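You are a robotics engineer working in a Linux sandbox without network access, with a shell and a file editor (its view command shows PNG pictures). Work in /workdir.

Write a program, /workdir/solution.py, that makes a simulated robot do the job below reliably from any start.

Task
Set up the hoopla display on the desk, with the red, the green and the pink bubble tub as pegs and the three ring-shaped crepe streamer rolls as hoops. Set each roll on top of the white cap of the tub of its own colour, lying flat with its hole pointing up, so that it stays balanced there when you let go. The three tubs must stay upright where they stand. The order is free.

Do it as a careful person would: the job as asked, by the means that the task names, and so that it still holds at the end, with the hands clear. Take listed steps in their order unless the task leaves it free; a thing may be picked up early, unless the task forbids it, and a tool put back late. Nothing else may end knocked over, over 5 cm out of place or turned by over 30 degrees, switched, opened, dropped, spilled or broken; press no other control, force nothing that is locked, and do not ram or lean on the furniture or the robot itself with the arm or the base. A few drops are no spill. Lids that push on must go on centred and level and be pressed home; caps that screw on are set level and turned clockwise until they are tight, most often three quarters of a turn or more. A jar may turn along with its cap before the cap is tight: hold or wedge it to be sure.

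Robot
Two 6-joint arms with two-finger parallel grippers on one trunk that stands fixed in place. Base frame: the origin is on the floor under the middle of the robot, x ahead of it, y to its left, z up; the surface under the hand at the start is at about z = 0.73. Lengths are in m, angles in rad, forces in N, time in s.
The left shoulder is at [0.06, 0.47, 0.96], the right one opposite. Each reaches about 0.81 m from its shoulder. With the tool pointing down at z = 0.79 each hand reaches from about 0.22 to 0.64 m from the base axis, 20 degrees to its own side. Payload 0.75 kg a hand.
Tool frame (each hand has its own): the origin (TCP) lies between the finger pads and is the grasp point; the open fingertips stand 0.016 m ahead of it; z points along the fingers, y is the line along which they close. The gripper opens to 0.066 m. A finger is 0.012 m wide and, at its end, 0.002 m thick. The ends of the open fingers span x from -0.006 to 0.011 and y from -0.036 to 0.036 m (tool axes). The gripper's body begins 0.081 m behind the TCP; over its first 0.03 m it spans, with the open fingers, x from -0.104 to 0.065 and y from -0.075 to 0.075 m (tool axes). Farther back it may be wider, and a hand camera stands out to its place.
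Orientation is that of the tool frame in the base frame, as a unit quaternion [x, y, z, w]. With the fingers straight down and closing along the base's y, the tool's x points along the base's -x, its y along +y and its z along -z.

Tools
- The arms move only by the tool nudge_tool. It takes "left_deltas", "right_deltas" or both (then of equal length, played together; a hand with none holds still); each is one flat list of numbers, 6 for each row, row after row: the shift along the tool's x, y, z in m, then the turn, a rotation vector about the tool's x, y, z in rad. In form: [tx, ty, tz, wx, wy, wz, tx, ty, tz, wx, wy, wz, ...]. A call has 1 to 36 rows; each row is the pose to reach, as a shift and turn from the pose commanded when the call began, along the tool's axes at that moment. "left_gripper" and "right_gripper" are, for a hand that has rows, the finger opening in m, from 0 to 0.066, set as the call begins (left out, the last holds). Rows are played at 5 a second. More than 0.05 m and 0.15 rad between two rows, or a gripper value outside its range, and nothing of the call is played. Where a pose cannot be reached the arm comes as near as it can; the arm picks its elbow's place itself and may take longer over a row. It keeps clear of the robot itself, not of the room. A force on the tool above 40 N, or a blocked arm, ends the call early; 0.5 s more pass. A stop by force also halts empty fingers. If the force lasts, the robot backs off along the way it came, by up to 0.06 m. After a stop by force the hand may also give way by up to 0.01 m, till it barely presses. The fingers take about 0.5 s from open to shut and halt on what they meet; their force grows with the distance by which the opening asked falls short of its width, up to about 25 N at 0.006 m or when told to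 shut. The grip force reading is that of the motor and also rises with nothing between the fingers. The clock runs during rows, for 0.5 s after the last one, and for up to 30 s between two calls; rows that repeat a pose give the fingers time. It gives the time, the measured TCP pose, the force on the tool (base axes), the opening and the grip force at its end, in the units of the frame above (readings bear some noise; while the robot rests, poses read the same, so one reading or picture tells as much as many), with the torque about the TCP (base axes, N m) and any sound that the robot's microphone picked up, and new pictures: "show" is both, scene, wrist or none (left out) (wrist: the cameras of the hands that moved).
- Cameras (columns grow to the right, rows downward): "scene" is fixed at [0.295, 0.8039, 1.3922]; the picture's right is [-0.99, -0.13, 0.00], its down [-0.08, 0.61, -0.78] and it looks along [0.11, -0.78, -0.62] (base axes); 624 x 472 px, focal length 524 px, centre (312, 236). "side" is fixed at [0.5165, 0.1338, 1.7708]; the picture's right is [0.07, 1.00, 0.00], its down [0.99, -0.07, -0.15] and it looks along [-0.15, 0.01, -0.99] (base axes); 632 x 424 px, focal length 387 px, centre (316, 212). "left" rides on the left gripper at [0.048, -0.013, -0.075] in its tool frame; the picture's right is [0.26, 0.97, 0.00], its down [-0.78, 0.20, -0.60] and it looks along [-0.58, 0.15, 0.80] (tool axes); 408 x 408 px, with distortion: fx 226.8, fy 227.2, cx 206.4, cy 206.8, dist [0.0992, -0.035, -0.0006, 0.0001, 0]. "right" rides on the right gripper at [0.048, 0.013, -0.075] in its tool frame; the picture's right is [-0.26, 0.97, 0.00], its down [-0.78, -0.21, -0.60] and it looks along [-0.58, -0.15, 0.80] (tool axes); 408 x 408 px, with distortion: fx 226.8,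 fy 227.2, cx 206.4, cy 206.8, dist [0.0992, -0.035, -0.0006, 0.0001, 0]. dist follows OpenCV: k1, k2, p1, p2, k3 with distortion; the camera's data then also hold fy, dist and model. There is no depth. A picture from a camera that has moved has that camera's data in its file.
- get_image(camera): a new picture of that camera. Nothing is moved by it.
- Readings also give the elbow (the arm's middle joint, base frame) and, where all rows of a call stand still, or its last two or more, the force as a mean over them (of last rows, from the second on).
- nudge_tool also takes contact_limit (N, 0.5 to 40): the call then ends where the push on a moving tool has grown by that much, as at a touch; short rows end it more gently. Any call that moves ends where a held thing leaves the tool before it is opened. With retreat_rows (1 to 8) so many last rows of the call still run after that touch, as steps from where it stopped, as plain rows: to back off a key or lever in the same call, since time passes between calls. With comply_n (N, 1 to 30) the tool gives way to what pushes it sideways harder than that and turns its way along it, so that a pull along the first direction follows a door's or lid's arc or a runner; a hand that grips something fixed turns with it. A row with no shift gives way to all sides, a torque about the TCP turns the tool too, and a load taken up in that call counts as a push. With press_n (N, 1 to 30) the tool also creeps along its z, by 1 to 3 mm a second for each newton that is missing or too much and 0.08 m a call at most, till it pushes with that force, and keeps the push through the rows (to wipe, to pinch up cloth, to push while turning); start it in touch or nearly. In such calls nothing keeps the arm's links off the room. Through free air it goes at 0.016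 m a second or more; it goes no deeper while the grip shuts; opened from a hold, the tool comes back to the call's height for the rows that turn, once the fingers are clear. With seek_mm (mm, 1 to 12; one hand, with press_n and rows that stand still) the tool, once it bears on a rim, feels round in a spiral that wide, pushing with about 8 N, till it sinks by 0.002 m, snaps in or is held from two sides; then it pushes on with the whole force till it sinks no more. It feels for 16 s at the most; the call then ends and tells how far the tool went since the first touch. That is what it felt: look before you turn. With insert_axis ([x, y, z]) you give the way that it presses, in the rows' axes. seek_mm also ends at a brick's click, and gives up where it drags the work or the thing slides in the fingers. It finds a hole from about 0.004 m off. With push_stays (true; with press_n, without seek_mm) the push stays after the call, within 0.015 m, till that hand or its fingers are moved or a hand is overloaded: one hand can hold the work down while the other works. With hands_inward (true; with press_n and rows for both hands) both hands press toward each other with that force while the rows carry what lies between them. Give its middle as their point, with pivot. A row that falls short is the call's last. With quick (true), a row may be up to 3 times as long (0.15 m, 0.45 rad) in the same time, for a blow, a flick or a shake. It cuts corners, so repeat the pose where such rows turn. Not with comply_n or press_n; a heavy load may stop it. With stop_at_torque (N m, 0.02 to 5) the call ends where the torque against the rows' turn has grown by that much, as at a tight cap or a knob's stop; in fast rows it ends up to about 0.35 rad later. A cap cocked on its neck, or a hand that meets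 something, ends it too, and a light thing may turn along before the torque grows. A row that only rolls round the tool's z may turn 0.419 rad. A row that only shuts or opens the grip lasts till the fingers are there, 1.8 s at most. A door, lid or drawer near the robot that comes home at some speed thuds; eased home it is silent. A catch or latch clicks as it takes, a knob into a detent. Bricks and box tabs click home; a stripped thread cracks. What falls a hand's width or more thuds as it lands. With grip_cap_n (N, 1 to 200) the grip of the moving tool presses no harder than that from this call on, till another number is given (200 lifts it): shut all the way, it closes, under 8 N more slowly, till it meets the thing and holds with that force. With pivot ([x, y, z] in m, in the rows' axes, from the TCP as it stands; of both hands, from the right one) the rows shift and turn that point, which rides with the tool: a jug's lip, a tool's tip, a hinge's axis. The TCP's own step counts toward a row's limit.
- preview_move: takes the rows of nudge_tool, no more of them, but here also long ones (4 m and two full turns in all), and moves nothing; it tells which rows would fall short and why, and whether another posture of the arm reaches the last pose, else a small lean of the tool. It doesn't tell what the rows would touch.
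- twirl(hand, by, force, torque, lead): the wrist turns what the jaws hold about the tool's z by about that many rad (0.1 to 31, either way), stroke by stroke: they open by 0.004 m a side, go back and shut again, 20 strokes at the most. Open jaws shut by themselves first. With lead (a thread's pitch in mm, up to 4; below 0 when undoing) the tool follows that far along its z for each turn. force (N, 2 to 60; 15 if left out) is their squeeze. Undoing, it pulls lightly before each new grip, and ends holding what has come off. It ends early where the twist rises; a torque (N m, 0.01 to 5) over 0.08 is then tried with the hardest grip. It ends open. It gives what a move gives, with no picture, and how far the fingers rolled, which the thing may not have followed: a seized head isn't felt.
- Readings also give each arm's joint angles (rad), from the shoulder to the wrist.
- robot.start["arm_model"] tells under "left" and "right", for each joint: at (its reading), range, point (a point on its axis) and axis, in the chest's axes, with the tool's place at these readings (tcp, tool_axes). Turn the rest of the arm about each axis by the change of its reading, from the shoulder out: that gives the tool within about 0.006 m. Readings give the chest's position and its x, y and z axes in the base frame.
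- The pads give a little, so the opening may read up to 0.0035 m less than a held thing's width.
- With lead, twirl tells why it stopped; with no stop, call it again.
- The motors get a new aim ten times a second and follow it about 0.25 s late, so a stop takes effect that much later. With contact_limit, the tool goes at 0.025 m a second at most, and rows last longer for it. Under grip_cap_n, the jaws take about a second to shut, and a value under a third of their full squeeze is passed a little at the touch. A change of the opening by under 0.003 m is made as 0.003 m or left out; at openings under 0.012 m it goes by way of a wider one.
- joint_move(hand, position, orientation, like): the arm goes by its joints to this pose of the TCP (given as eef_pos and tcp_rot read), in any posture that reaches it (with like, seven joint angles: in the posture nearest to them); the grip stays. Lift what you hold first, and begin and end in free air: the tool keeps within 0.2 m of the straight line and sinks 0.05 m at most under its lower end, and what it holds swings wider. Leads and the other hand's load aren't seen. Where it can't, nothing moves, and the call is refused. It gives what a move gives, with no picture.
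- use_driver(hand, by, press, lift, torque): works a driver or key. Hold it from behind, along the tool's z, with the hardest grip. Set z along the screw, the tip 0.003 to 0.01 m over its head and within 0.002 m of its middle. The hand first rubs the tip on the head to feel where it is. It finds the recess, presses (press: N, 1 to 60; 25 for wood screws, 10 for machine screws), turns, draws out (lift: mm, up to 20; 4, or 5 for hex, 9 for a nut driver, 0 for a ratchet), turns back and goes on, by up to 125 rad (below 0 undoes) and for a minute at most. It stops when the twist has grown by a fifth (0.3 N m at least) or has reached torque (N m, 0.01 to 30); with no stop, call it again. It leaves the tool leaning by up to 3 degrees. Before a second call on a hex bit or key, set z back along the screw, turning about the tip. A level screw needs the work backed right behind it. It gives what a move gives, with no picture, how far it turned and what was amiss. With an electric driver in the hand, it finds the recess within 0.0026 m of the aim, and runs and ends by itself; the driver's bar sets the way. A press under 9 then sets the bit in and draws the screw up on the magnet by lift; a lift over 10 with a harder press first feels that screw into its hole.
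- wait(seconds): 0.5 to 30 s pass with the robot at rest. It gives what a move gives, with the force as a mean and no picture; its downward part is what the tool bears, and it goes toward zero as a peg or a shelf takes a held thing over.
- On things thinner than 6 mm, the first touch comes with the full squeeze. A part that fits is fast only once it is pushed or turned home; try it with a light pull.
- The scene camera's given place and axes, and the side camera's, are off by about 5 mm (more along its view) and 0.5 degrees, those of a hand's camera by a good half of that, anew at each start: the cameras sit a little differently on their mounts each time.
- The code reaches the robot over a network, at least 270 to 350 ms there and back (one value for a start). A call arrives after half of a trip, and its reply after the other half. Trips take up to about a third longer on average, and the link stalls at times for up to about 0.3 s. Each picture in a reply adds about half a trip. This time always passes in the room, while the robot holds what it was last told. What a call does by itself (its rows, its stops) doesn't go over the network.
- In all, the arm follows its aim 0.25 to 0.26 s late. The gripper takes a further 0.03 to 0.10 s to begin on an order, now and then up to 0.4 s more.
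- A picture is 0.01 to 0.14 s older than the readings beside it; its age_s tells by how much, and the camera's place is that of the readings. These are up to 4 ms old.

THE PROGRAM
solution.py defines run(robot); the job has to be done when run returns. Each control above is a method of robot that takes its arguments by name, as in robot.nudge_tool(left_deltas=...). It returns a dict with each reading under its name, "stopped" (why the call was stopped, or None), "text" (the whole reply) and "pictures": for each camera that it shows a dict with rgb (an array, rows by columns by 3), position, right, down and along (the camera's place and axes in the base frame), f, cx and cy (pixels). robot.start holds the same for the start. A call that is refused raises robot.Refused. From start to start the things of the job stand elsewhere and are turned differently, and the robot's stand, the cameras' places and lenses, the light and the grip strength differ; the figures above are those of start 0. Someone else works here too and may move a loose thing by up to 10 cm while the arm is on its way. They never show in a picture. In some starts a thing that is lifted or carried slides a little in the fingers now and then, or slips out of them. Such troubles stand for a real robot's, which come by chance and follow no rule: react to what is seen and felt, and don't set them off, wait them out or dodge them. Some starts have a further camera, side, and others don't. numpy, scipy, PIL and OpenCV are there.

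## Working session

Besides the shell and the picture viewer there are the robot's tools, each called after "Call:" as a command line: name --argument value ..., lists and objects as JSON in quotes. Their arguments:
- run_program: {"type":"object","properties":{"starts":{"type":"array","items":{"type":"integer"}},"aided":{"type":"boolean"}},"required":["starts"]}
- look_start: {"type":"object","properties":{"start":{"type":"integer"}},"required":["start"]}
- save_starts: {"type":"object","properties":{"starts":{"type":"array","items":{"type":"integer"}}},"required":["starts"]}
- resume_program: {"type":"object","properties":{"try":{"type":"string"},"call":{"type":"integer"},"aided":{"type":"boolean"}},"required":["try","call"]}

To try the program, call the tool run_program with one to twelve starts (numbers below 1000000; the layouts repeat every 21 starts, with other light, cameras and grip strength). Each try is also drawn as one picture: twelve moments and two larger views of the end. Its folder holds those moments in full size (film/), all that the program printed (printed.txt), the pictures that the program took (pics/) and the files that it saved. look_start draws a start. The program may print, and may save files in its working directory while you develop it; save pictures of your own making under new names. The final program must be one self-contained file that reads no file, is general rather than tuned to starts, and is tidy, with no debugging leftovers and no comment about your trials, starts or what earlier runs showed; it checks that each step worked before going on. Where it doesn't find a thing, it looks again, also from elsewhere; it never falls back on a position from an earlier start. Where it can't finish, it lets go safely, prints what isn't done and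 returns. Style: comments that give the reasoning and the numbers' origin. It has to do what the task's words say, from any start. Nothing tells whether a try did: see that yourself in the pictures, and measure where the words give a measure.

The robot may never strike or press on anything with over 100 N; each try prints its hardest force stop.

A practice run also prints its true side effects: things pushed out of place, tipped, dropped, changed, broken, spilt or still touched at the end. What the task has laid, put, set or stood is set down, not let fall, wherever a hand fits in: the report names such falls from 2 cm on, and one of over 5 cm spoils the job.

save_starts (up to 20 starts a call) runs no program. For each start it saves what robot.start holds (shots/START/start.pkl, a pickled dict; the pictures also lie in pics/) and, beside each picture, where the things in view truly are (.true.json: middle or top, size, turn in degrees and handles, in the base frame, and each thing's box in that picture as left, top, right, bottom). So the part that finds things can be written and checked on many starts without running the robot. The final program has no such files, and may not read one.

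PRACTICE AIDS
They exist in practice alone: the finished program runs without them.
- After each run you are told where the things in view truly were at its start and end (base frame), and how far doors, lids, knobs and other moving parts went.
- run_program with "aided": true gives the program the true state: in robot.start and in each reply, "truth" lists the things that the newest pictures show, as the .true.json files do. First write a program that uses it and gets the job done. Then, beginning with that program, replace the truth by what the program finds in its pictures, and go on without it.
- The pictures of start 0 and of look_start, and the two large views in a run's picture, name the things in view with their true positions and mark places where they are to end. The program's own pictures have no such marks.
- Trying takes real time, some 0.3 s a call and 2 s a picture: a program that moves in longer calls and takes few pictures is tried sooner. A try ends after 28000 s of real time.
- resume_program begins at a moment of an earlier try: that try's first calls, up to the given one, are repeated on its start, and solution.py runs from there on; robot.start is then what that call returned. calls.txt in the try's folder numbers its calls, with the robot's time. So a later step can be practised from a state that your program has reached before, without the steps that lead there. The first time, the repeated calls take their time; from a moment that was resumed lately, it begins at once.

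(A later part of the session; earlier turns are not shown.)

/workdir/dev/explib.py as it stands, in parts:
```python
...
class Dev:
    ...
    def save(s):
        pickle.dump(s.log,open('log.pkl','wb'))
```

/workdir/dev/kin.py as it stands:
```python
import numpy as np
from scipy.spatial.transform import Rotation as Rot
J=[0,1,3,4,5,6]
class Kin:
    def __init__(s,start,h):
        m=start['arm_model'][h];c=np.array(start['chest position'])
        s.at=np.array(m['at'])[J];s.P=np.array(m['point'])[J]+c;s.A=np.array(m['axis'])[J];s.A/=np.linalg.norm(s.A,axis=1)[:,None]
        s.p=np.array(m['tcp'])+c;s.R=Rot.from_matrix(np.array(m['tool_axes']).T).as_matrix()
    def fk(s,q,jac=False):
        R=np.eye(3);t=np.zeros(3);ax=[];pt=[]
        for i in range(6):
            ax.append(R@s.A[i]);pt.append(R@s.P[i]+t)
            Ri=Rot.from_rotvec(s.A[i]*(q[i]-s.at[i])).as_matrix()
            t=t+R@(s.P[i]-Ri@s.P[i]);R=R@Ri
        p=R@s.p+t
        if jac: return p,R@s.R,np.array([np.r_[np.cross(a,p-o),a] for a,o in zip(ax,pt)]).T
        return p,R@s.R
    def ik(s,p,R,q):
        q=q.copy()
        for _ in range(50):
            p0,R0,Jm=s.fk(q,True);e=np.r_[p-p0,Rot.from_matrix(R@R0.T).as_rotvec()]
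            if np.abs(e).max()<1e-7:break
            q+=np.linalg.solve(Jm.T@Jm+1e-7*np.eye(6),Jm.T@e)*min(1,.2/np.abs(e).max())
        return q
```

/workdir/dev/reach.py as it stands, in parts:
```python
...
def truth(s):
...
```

Call:
run_program --starts '[1,4]' --aided true

```text
start 1: the program ran to its end; ended at 121 s after 62 calls; force stops 0; side effects: none; picture: runs/005_start1/film.png
truly, at the start (base frame, m): crepe streamer roll middle [0.415, 0.228, 0.752], turned 108.0 degrees; bubble tub middle [0.349, 0.094, 0.782], turned -11.0 degrees; crepe streamer roll middle [0.371, -0.078, 0.752], turned 0.0 degrees; bubble tub middle [0.493, 0.051, 0.782], turned 89.0 degrees; crepe streamer roll middle [0.434, -0.159, 0.752], turned 80.0 degrees; bubble tub middle [0.607, -0.135, 0.782], turned -179.0 degrees; ribbon spool middle [0.554, 0.21, 0.743], turned -90.0 degrees
truly, at the end (base frame, m): crepe streamer roll middle [0.415, 0.228, 0.752], turned 108.0 degrees; bubble tub middle [0.349, 0.094, 0.782], turned -11.0 degrees; crepe streamer roll middle [0.371, -0.078, 0.752], turned 0.0 degrees; bubble tub middle [0.493, 0.051, 0.782], turned 89.0 degrees; crepe streamer roll middle [0.434, -0.159, 0.752], turned 80.0 degrees; bubble tub middle [0.607, -0.135, 0.782], turned -179.0 degrees
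truly, parts that move: second chair seat turns from 0 (shut) to 360 (open) degrees: 0 at the start, 0 to 0 on the way, 0 at the end
 osc [ 230.   61. 1834.  -30.  753.  -31.] [ -0.9 -10.4  13.9  20.9  -4.4  -7.1] [-14.4, -2.0, -4.8] None 0
right osc [ 270.  -19. 1834.   30.  753.   29.] [-5.9 13.6  8.9 11.9  3.6 -8.1] [2.3, -0.9, -7.6] None 0
right osc [ 230.   61. 1914.  -30.  693.  -31.] [ -4.9 -16.4  -1.1  22.9   8.6 -18.1] [1.4, 1.7, 7.0] None 0
right rest [ 230.   61. 1914.  -30.  693.  -31.] [ -6.9 -16.4  -1.1  22.9   8.6 -18.1] [0.5, 0.6, 6.4] None 0
right base [ 250.  348. 1454.    0.  817.   -1.] [ -9.  -11.   11.9  11.9   2.2 -13.1] [-17.2, -5.0, -4.4] None 0
right osc [ 270.  308. 1494.   30.  787.   29.] [-3.  18.   8.9  6.9  0.2 -6.1] [19.4, 4.3, 0.4] None 0
right osc [ 230.  388. 1414.  -30.  847.  -31.] [  4.  -18.   18.9  13.9  -0.8  -2.1] [-17.6, -3.1, -4.1] None 0
right osc [ 270.  308. 1414.   30.  847.   29.] [-10.   24.    9.9  14.9   5.2 -13.1] [2.3, 0.1, -6.1] None 0
right osc [ 230.  388. 1494.  -30.  787.  -31.] [  2.  -14.   -0.1  12.9   5.2  -0.1] [3.1, 1.2, 7.3] None 0
right rest [ 230.  388. 1494.  -30.  787.  -31.] [  0.  -14.   -0.1  12.9   5.2  -0.1] [2.1, -0.1, 6.1] None 0
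right base [ 250.  553. 1152.    0.  826.   -1.] [ -7.   -8.4   9.7   8.9   3.1 -11.1] [-21.7, -6.9, -4.4] None 0
right osc [ 270.  513. 1192.   30.  796.   29.] [ -8.   32.6  -9.3   7.9  16.1 -10.1] [23.7, 5.1, 1.8] None 0
right osc [ 230.  593. 1112.  -30.  856.  -31.] [ -5.  -14.4  20.7  15.9  -7.9  -9.1] [-20.9, -3.9, -4.1] None 0
right osc [ 270.  513. 1112.   30.  856.   29.] [-10.   38.6   1.7   6.9   4.1  -8.1] [-0.5, -1.3, -8.5] None 0
right osc [ 230.  593. 1192.  -30.  796.  -31.] [ -1.   -3.4 -10.3  20.9  10.1  -7.1] [5.9, 1.4, 6.8] None 0
right rest [ 230.  593. 1192.  -30.  796.  -31.] [-1.  -1.4 -9.3 10.9  9.1 -7.1] [-1.6, -0.7, 2.8] None 0
right base [ 250.  878.  587.    0. 1014.   -1.] [-6.  -5.   5.6  8.9  7.1 -4.1] [-32.9, -8.5, -7.3] None 0
right osc [270. 838. 627.  30. 984.  29.] [-5.  38.   0.6  2.9  2.1 -3.1] [26.2, 5.9, 0.8] None 0
right osc [ 230.  918.  547.  -30. 1044.  -31.] [ -3.   16.  -32.4  15.9  22.1  -0.1] [-32.4, -7.5, -5.1] None 0
right osc [ 270.  838.  547.   30. 1044.   29.] [ -8.   52.  -32.4   2.9  26.1  -1.1] [-5.3, -2.3, -7.5] None 0
right osc [230. 918. 627. -30. 984. -31.] [  2.   -5.  -11.4   8.9  11.1   7.9] [5.8, 2.2, 6.7] None 0
right rest [230. 918. 627. -30. 984. -31.] [  2.   -3.  -11.4   8.9   9.1   7.9] [4.7, 1.0, 5.4] None 0
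right park [  -0. -294. 1880.    0. 1556.   -1.] [-4.9 10.6 -0.2 10.  -7.9 -8.1] [13.1, 0.1, 4.3] None 0

start 4: the program ran to its end; ended at 116 s after 62 calls; force stops 1, the hardest at 40 N; side effects: none; picture: runs/005_start4/film.png
truly, at the start (base frame, m): crepe streamer roll middle [0.525, 0.221, 0.752], turned -81.0 degrees; bubble tub middle [0.434, 0.167, 0.782], turned 27.0 degrees; crepe streamer roll middle [0.361, -0.004, 0.752], turned -46.0 degrees; bubble tub middle [0.481, 0.012, 0.782], turned -127.0 degrees; crepe streamer roll middle [0.542, -0.218, 0.752], turned 84.0 degrees; bubble tub middle [0.612, -0.141, 0.782], turned 109.0 degrees
truly, at the end (base frame, m): crepe streamer roll middle [0.525, 0.221, 0.752], turned -81.0 degrees; bubble tub middle [0.434, 0.167, 0.782], turned 27.0 degrees; crepe streamer roll middle [0.361, -0.004, 0.752], turned -46.0 degrees; bubble tub middle [0.481, 0.012, 0.782], turned -127.0 degrees; crepe streamer roll middle [0.542, -0.218, 0.752], turned 84.0 degrees; bubble tub middle [0.612, -0.141, 0.782], turned 109.0 degrees
truly, parts that move: second chair seat turns from 0 (shut) to 360 (open) degrees: 0 at the start, 0 to 0 on the way, 0 at the end
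 -19. 1834.   30.  754.   30.] [ -5.4  25.6   9.4  14.3  -1.7 -12.7] [3.0, 0.2, -8.6] None 0
right osc [ 230.   61. 1914.  -30.  694.  -30.] [ 1.6 -3.4 -7.6 14.3 -0.7  0.3] [0.2, 0.7, 7.2] None 0
right rest [ 230.   61. 1914.  -30.  694.  -30.] [ 1.6 -3.4 -5.6 14.3 -0.7  0.3] [0.2, 0.9, 7.5] None 0
right base [ 250.  348. 1454.   -0.  817.   -0.] [-2.3 -5.9  5.5 10.2 -0.2 -4.5] [-16.9, -5.4, -3.6] None 0
right osc [ 270.  308. 1494.   30.  787.   30.] [ -6.3  34.1 -11.5  15.2  10.8 -12.5] [19.4, 4.2, 1.5] None 0
right osc [ 230.  388. 1414.  -30.  847.  -30.] [-1.3 -7.9  5.5 20.2 -1.2 -7.5] [-18.4, -3.9, -3.9] None 0
right osc [ 270.  308. 1414.   30.  847.   30.] [ -8.3  34.1   1.5  14.2   4.8 -12.5] [7.0, 1.6, -6.5] None 0
right osc [ 230.  388. 1494.  -30.  787.  -30.] [ -0.3 -10.9   0.5  20.2  -0.2  -4.5] [2.8, 1.4, 6.6] None 0
right rest [ 230.  388. 1494.  -30.  787.  -30.] [ -1.3 -10.9   0.5  18.2  -0.2  -4.5] [-4.5, -0.7, 3.1] None 0
right base [ 250.  553. 1152.   -0.  826.   -0.] [ -6.3  -8.3  10.3  14.2   2.7 -11.5] [-15.9, -4.6, -0.8] None 0
right osc [ 270.  513. 1192.   30.  796.   30.] [-6.3 31.7 -9.7 14.2  8.7 -8.5] [20.3, 4.8, 2.3] None 0
right osc [ 230.  593. 1112.  -30.  856.  -30.] [-0.3 -7.3  5.3 13.2  2.7 -2.5] [-22.8, -4.6, -4.5] None 0
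right osc [ 270.  513. 1112.   30.  856.   30.] [-5.3 43.7  3.3  8.2 -1.3 -8.5] [3.9, 0.7, -7.9] None 0
right osc [ 230.  593. 1192.  -30.  796.  -30.] [ 1.7 -8.3 -4.7 13.2  4.7 -0.5] [2.9, 0.7, 6.9] None 0
right rest [ 230.  593. 1192.  -30.  796.  -30.] [ 1.7 -7.3 -2.7 13.2  4.7 -0.5] [1.9, -0.3, 5.3] None 0
right base [ 250.  878.  586.   -0. 1015.   -1.] [-4.2 -2.3  1.9 10.2  3.3 -2.4] [-20.6, -5.5, -1.8] None 0
right osc [270. 838. 626.  30. 985.  29.] [-5.2 37.7 -6.1 10.2  8.3 -3.4] [34.2, 8.5, 3.6] None 0
right osc [ 230.  918.  546.  -30. 1045.  -31.] [-0.2 -2.3 -1.1 18.2  4.3  0.6] [-30.7, -7.2, -6.2] None 0
right osc [ 270.  838.  546.   30. 1045.   29.] [ -8.2  51.7 -10.1 -12.8  14.3  -6.4] [-32.1, -8.9, -7.0] stopped in row 4 (right hand): the force on the tool passed its limit at 40 N (the readings are from after the stop); the commanded pose is now the measured one 0
right osc [230. 918. 626. -30. 985. -31.] [-10.2  44.7  -5.1 -13.8   1.3  -7.4] [-12.0, -2.4, 1.8] None 0
right rest [230. 918. 626. -30. 985. -31.] [-10.2  48.7  -5.1 -13.8   5.3  -9.4] [-20.3, -3.7, -0.3] None 0
right park [   1. -294. 1880.    0. 1556.   -0.] [  1.4  61.6  -8.7 -28.   -8.2   2.2] [14.5, 0.5, 2.2] None 0
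```

```bash
cd /workdir; python3 - <<'E'
import pickle,sys
sys.path.insert(0,'dev')
from kin import *
np.set_printoptions(precision=0,suppress=True,linewidth=200)
for s in(1,4):
    st,rec=pickle.load(open(f'runs/005_start{s}/rec.pkl','rb'))
    prev={}
    for h,tag,q,r in rec:
        if s==4 and h=='right':continue
        qm=np.array(r[h+'_joint angles'])[J]
        sg=''.join('+' if v>.002 else '-' if v<-.002 else '0' for v in qm-prev.get(h,qm));prev[h]=qm
        if tag!='rest':print(s,h[0],tag[:3],sg,(q[[1,2,4]]*1000).round(),((qm-q)*1000).round(),r[h+'_wrist_force'],r['stopped'] or '')
E
```

```text
1 l bas 000000 [-184. 1988. 1164.] [-4. 22. -4. 14. -0. -6.] [13.6, -4.6, 2.3] 
1 l osc +-++-+ [-224. 2028. 1134.] [-12.  20.  -9.  14.   7. -13.] [14.2, -2.6, 3.1] 
1 l osc -+--+- [-144. 1948. 1194.] [ -8. -13.   7.  20.  -4. -13.] [-11.1, 2.3, -4.8] 
1 l osc +--+++ [-224. 1948. 1194.] [-13.  20.   3.  17.  -0. -17.] [5.7, -1.3, -5.3] 
1 l osc -++--- [-144. 2028. 1134.] [ -5. -15.  -0.  16.  -1.  -9.] [0.0, 0.2, 5.8] 
1 l bas ++-+-+ [  21. 1874.  723.] [ -4. -11.   4.  16.  14.  -8.] [-12.9, 4.2, -0.7] 
1 l osc +-++-+ [ -19. 1914.  693.] [-3. 24. -8.  8. 10. -1.] [15.9, -3.3, 0.3] 
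1 l osc -+--+- [  61. 1834.  753.] [ -1. -14.  11.  20.  -1. -11.] [-13.3, 1.7, -3.8] 
1 l osc +--+++ [ -19. 1834.  753.] [-13.  28.   7.  22.   3. -27.] [3.5, -0.4, -8.6] 
1 l osc -++--- [  61. 1914.  693.] [-1. -7. -5. 18.  2. -7.] [-0.1, -0.4, 6.7] 
1 l bas ++-+++ [ 348. 1454.  816.] [ -4. -13.   9.  16.   6. -11.] [-17.0, 4.5, -3.2] 
1 l osc +0++-+ [ 308. 1494.  786.] [-3. 27. -7.  5. 10.  1.] [19.0, -4.6, 0.5] 
1 l osc -+--+- [ 388. 1414.  846.] [  0. -16.  21.  14.  -8.   1.] [-16.9, 4.6, -2.8] 
1 l osc +--+++ [ 308. 1414.  846.] [ -5.  27.  14.  17.  -1. -10.] [2.2, -0.1, -8.0] 
1 l osc -++--- [ 388. 1494.  786.] [ -1. -16.   3.  16.   3.  -4.] [1.5, -1.0, 6.0] 
1 l bas ++-+++ [ 553. 1153.  826.] [-7. -8.  9. 17.  3. -8.] [-19.1, 5.0, -3.2] 
1 l osc +0++-+ [ 513. 1193.  796.] [-6. 32. -8. 10. 10. -5.] [21.9, -5.4, 1.9] 
1 l osc -+--+- [ 593. 1113.  856.] [ -1. -10.  14.  16.  -3.  -2.] [-21.4, 3.7, -3.8] 
1 l osc +-++0+ [ 513. 1113.  856.] [-3. 32. 16.  8. -3.  1.] [5.4, -0.8, -7.8] 
1 l osc -++--- [ 593. 1193.  796.] [  0. -12.   3.  20.   5.  -2.] [2.0, -0.3, 6.2] 
1 l bas ++-+++ [ 878.  588. 1013.] [-4. -9. 14. 10.  3. -1.] [-24.2, 6.8, -3.1] 
1 l osc +-++-+ [838. 628. 983.] [-8. 29. -1. 14.  5. -5.] [27.9, -7.1, 4.5] 
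1 l osc -+--+- [ 918.  548. 1043.] [ -1. -31.  47.  14. -24.   3.] [-2.5, -0.8, 4.3] 
1 l osc +--+++ [ 838.  548. 1043.] [ -8.  35.  23.  14.  -5. -10.] [3.0, -0.8, -7.7] 
1 l osc -++--- [918. 628. 983.] [-3. -5. -8. 18. 10.  1.] [3.8, -0.9, 5.9] 
1 l par --++++ [-294. 1880. 1556.] [-12.   8.   5.  16.  -4. -11.] [13.8, -0.6, 2.8] 
1 r bas 000000 [-184. 1988. 1164.] [-4.  9. -4. 10.  9. -2.] [12.8, 4.1, 3.6] 
1 r osc +-++-+ [-224. 2028. 1134.] [-13.  13.  -7.  10.   9. -20.] [13.6, 2.7, 4.2] 
1 r osc -+--+- [-144. 1948. 1194.] [ -3. -13.   7.   9.  -0.  -4.] [-13.2, -1.7, -6.3] 
1 r osc +--+++ [-224. 1948. 1194.] [-15.   8.   3.   7.   2. -12.] [8.5, 1.2, -0.4] 
1 r osc -++--- [-144. 2028. 1134.] [ -3. -11.  -5.  14.   4.  -9.] [1.8, 2.4, 6.9] 
1 r bas ++-+-+ [  21. 1874.  723.] [-11. -14.  14.  17.   8. -15.] [-12.9, -3.0, -2.5] 
1 r osc +-++-+ [ -19. 1914.  693.] [-5. 16. -3.  8. 10. -1.] [15.2, 3.9, 2.0] 
1 r osc -+--+- [  61. 1834.  753.] [ -1. -10.  14.  21.  -4.  -7.] [-14.4, -2.0, -4.8] 
1 r osc +--+++ [ -19. 1834.  753.] [-6. 14.  9. 12.  4. -8.] [2.3, -0.9, -7.6] 
1 r osc -++--- [  61. 1914.  693.] [ -5. -16.  -1.  23.   9. -18.] [1.4, 1.7, 7.0] 
1 r bas ++-+++ [ 348. 1454.  817.] [ -9. -11.  12.  12.   2. -13.] [-17.2, -5.0, -4.4] 
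1 r osc +-++-+ [ 308. 1494.  787.] [-3. 18.  9.  7.  0. -6.] [19.4, 4.3, 0.4] 
1 r osc -+--+- [ 388. 1414.  847.] [  4. -18.  19.  14.  -1.  -2.] [-17.6, -3.1, -4.1] 
1 r osc +--+++ [ 308. 1414.  847.] [-10.  24.  10.  15.   5. -13.] [2.3, 0.1, -6.1] 
1 r osc -++--- [ 388. 1494.  787.] [  2. -14.  -0.  13.   5.  -0.] [3.1, 1.2, 7.3] 
1 r bas ++-+++ [ 553. 1152.  826.] [ -7.  -8.  10.   9.   3. -11.] [-21.7, -6.9, -4.4] 
1 r osc +0++-+ [ 513. 1192.  796.] [ -8.  33.  -9.   8.  16. -10.] [23.7, 5.1, 1.8] 
1 r osc -+--+- [ 593. 1112.  856.] [ -5. -14.  21.  16.  -8.  -9.] [-20.9, -3.9, -4.1] 
1 r osc +--+++ [ 513. 1112.  856.] [-10.  39.   2.   7.   4.  -8.] [-0.5, -1.3, -8.5] 
1 r osc -++--- [ 593. 1192.  796.] [ -1.  -3. -10.  21.  10.  -7.] [5.9, 1.4, 6.8] 
1 r bas ++-+++ [ 878.  587. 1014.] [-6. -5.  6.  9.  7. -4.] [-32.9, -8.5, -7.3] 
1 r osc ++++-+ [838. 627. 984.] [-5. 38.  1.  3.  2. -3.] [26.2, 5.9, 0.8] 
1 r osc -+--+- [ 918.  547. 1044.] [ -3.  16. -32.  16.  22.  -0.] [-32.4, -7.5, -5.1] 
1 r osc +-0+++ [ 838.  547. 1044.] [ -8.  52. -32.   3.  26.  -1.] [-5.3, -2.3, -7.5] 
1 r osc -++--- [918. 627. 984.] [  2.  -5. -11.   9.  11.   8.] [5.8, 2.2, 6.7] 
1 r par --++++ [-294. 1880. 1556.] [-5. 11. -0. 10. -8. -8.] [13.1, 0.1, 4.3] 
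4 l bas 000000 [-185. 1987. 1165.] [ -8.  16.  -6.  12.  11. -12.] [12.4, -5.1, 3.3] 
4 l osc +-++-+ [-225. 2027. 1135.] [-9. 12.  1.  8.  3. -9.] [10.4, -1.7, 1.6] 
4 l osc -+--+- [-145. 1947. 1195.] [ -4. -12.  10.  18.   1. -10.] [-11.5, 1.3, -6.3] 
4 l osc +--+0+ [-225. 1947. 1195.] [-11.  14.   8.  12.   2. -11.] [4.6, -0.2, -6.2] 
4 l osc -++--- [-145. 2027. 1135.] [ -4. -17.   5.  18.   5. -10.] [0.8, -1.0, 6.1] 
4 l bas ++-+-+ [  21. 1874.  724.] [-6. -9.  4. 14. 18. -7.] [-11.8, 2.6, -1.3] 
4 l osc +-++-+ [ -19. 1914.  694.] [ -9.  21.  -8.  21.  13. -19.] [14.6, -2.9, 0.9] 
4 l osc -+--+- [  61. 1834.  754.] [-2. -9. 11. 21. -5. -8.] [-14.4, 2.4, -3.5] 
4 l osc +--+++ [ -19. 1834.  754.] [ -9.  24.   9.  17.   2. -18.] [0.6, 1.5, -9.1] 
4 l osc -++--- [  61. 1914.  694.] [ -4.  -9.  -8.  23.   8. -12.] [1.6, -1.3, 7.0] 
4 l bas ++-+++ [ 347. 1454.  817.] [ -3. -10.  17.  12.  -7. -11.] [-17.0, 4.9, -4.1] 
4 l osc +-++-+ [ 307. 1494.  787.] [-4. 28. -2. 17.  5. -6.] [19.2, -5.2, 0.8] 
4 l osc -+--+- [ 387. 1414.  847.] [-0. -8. 15. 21. -6. -6.] [-16.5, 2.4, -2.2] 
4 l osc +--+++ [ 307. 1414.  847.] [ -7.  28.  10.  15.   1. -12.] [7.4, -1.1, -4.7] 
4 l osc -++--- [ 387. 1494.  787.] [ -0. -10.   3.  18.   2.  -6.] [2.0, -1.3, 5.2] 
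4 l bas ++-+++ [ 553. 1152.  826.] [-6. -8. 16. 16. -2. -9.] [-20.9, 5.6, -4.5] 
4 l osc +0++-+ [ 513. 1192.  796.] [-5. 32. -7. 10. 12. -5.] [21.3, -5.0, 2.3] 
4 l osc -+--+- [ 593. 1112.  856.] [ -0. -12.  21.  14.  -4.  -2.] [-18.8, 4.4, -2.6] 
4 l osc +--+++ [ 513. 1112.  856.] [ -7.  39.   2.  17.   8. -13.] [-0.1, 0.7, -8.4] 
4 l osc -++--- [ 593. 1192.  796.] [  1.  -3. -10.  18.   9.  -7.] [3.1, -0.9, 6.4] 
4 l bas ++-+++ [ 877.  588. 1014.] [-4.  4. -9.  9.  9. -1.] [-31.5, 8.6, -6.9] 
4 l osc +0++-+ [837. 628. 984.] [ -5.  44. -31.   7.  23.  -1.] [24.3, -6.2, 3.2] 
4 l osc -+--+- [ 917.  548. 1044.] [  2.  24. -44.  13.  29.   3.] [-29.9, 6.5, -5.1] 
4 l osc +-++-+ [ 837.  548. 1044.] [ -5.  53. -24.   3.  17.   2.] [-2.9, 3.0, -8.1] 
4 l osc -++--- [917. 628. 984.] [ -1.   3. -17.  14.  11.   0.] [3.2, -0.5, 5.0] 
4 l par --++++ [-293. 1879. 1557.] [-13.  14.  -1.  16.  -7. -15.] [13.2, -1.0, 3.7] 
```

```bash
cd /workdir; cat > dev/colstat2.py <<'E'
import sys;sys.path.insert(0,'/workdir/dev')
from reach import *
S={}
def proj(p,X):
    X=X-p['position'];z=X@p['along'];return np.c_[X@p['right']/z*p['f']+p['cx'],X@p['down']/z*p['f']+p['cy']]
for s in range(21):
    d,o=truth(s)
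    for cam in('scene','side'):
        p=d['pictures'][cam];rgb=cv2.GaussianBlur(p['rgb'],(0,0),.7)
        for t in json.load(open(f'/workdir/shots/{s}/pics/000_{cam}.true.json'))['things']:
            for (k,c),xy in o.items():
                if np.linalg.norm(xy-t['centre'][:2])<.002 and not(k=='tub' and cam=='side'):
                    l,tp,r,b=t['box'];w=r-l;h=b-tp
                    S.setdefault((k,c),[]).append(rgb[tp+int(h*(.15 if k=='roll' else .35)):b-int(h*.15),l+int(w*.25):r-int(w*.25)].reshape(-1,3))
        X=np.random.rand(3000,3)*[.4,.5,0]+[.3,-.25,.73];uv=proj(p,X).astype(int)
        ok=(uv>=0).all(1)&(uv[:,0]<rgb.shape[1])&(uv[:,1]<rgb.shape[0])
        S.setdefault(('desk',''),[]).append(rgb[uv[ok,1],uv[ok,0]])
im=Image.new('RGB',(1800,1000),'white')
from PIL import ImageDraw
D=ImageDraw.Draw(im)
for i,(k,v) in enumerate(sorted(S.items())):
    v=np.concatenate(v);v=v[np.random.permutation(len(v))[:9000]]
    hsv=cv2.cvtColor(v[None].astype(np.float32)/255,cv2.COLOR_RGB2HSV)[0]
    h=(hsv[:,0]+60)%360;ox,oy=(i%4)*450,(i//4)*500
    for g in range(0,220,10):D.line([ox+g*2,oy+20,ox+g*2,oy+470],fill=(220,220,220));D.text((ox+g*2-5,oy+472+(g//10%2)*10),str(g-60),fill=0)
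    for g in range(11):D.line([ox,oy+470-g*45,ox+440,oy+470-g*45],fill=(220,220,220))
    for a,b,c in zip(h,hsv[:,1],v):
        if a<220 and c.max()>50:D.point((ox+a*2,oy+470-b*450),fill=tuple(int(x*.8) for x in c))
    D.text((ox+5,oy+5),str(k),fill=0)
im.save('m.png')
E
python3 dev/colstat2.py
```

```text
(no output)
```

View /workdir/m.png

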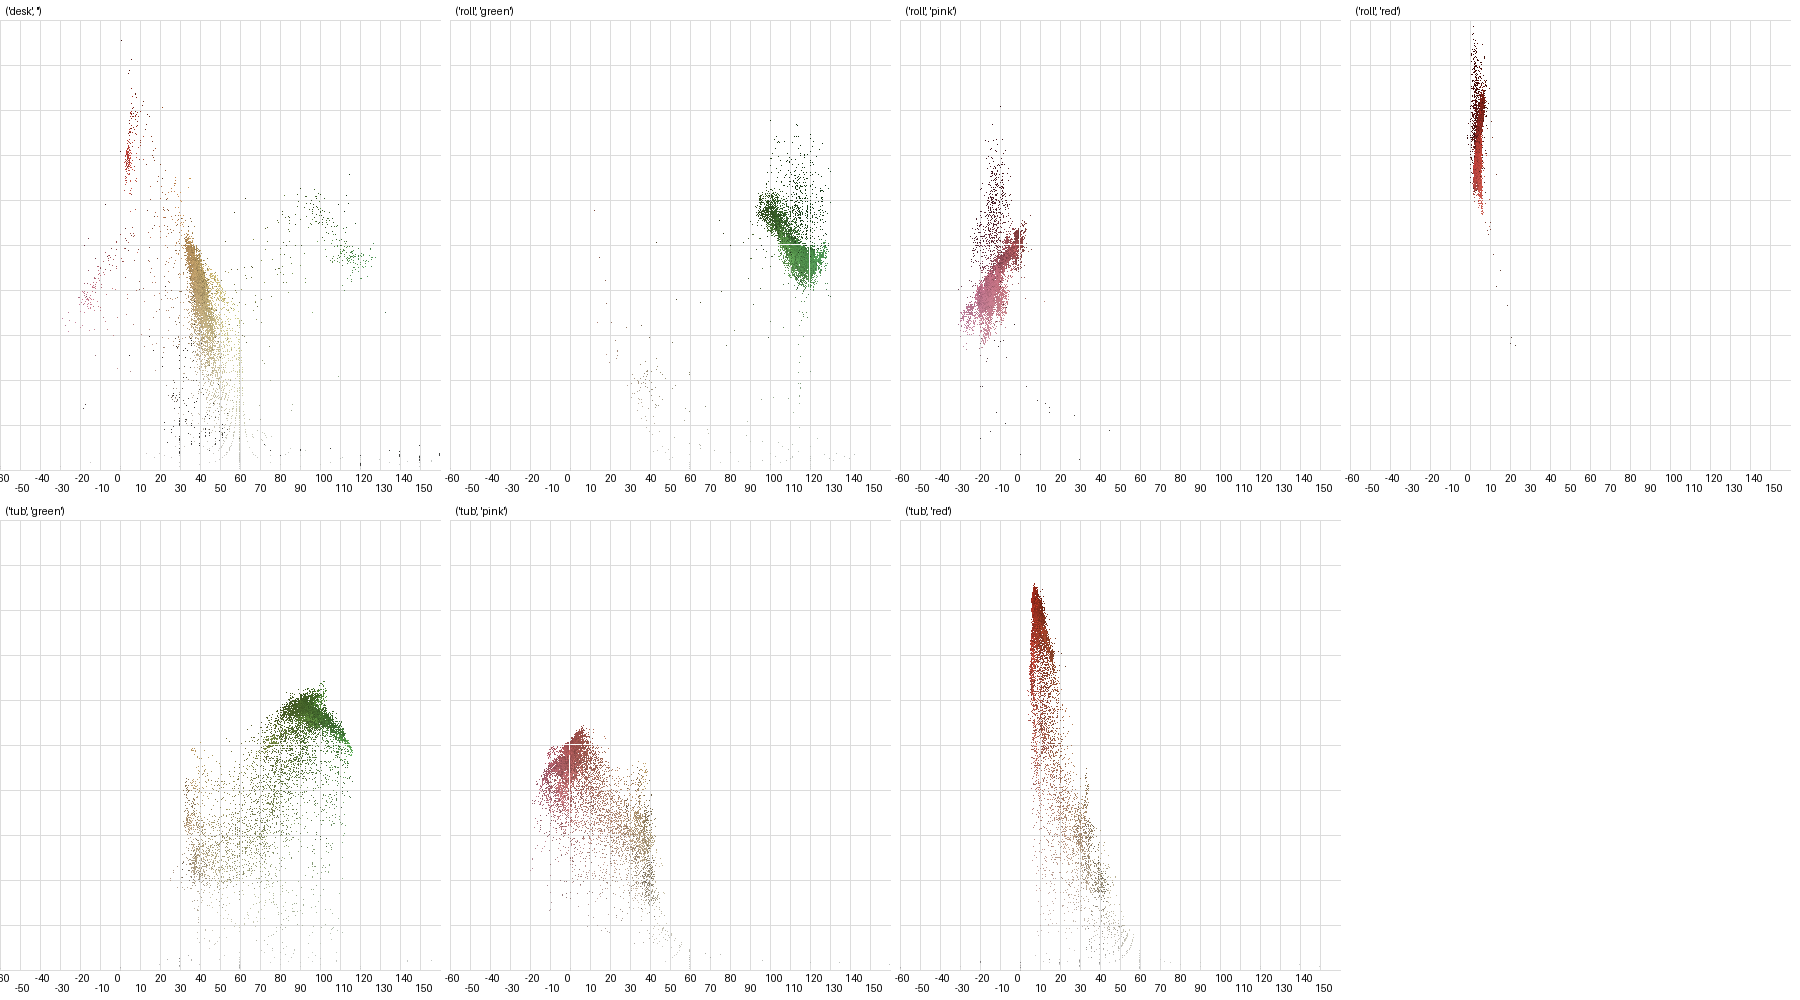

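```bash
cd /workdir; python3 - <<'E'
import pickle,numpy as np
from PIL import Image
l1=pickle.load(open('runs/003_start0/log.pkl','rb'));l2=pickle.load(open('runs/004_start0/log.pkl','rb'))
im=Image.new('RGB',(1800,1200))
def crop(r,box,pos,size=600):
    im.paste(Image.fromarray(r['pictures']['left']['rgb']).crop(box).resize((size,size),Image.BICUBIC),pos)
crop(l1[42][1],(155,0,295,140),(0,0))
crop(l2[6][1],(220,220,380,380),(600,0))
crop(l2[14][1],(130,0,290,160),(1200,0))
crop(l1[3][1],(100,120,150,170),(0,600))
crop(l1[3][1],(260,165,310,215),(600,600))
crop(l1[2][1],(130,45,260,175),(1200,600))
im.save('m.png')
E
```

```text
(no output)
```

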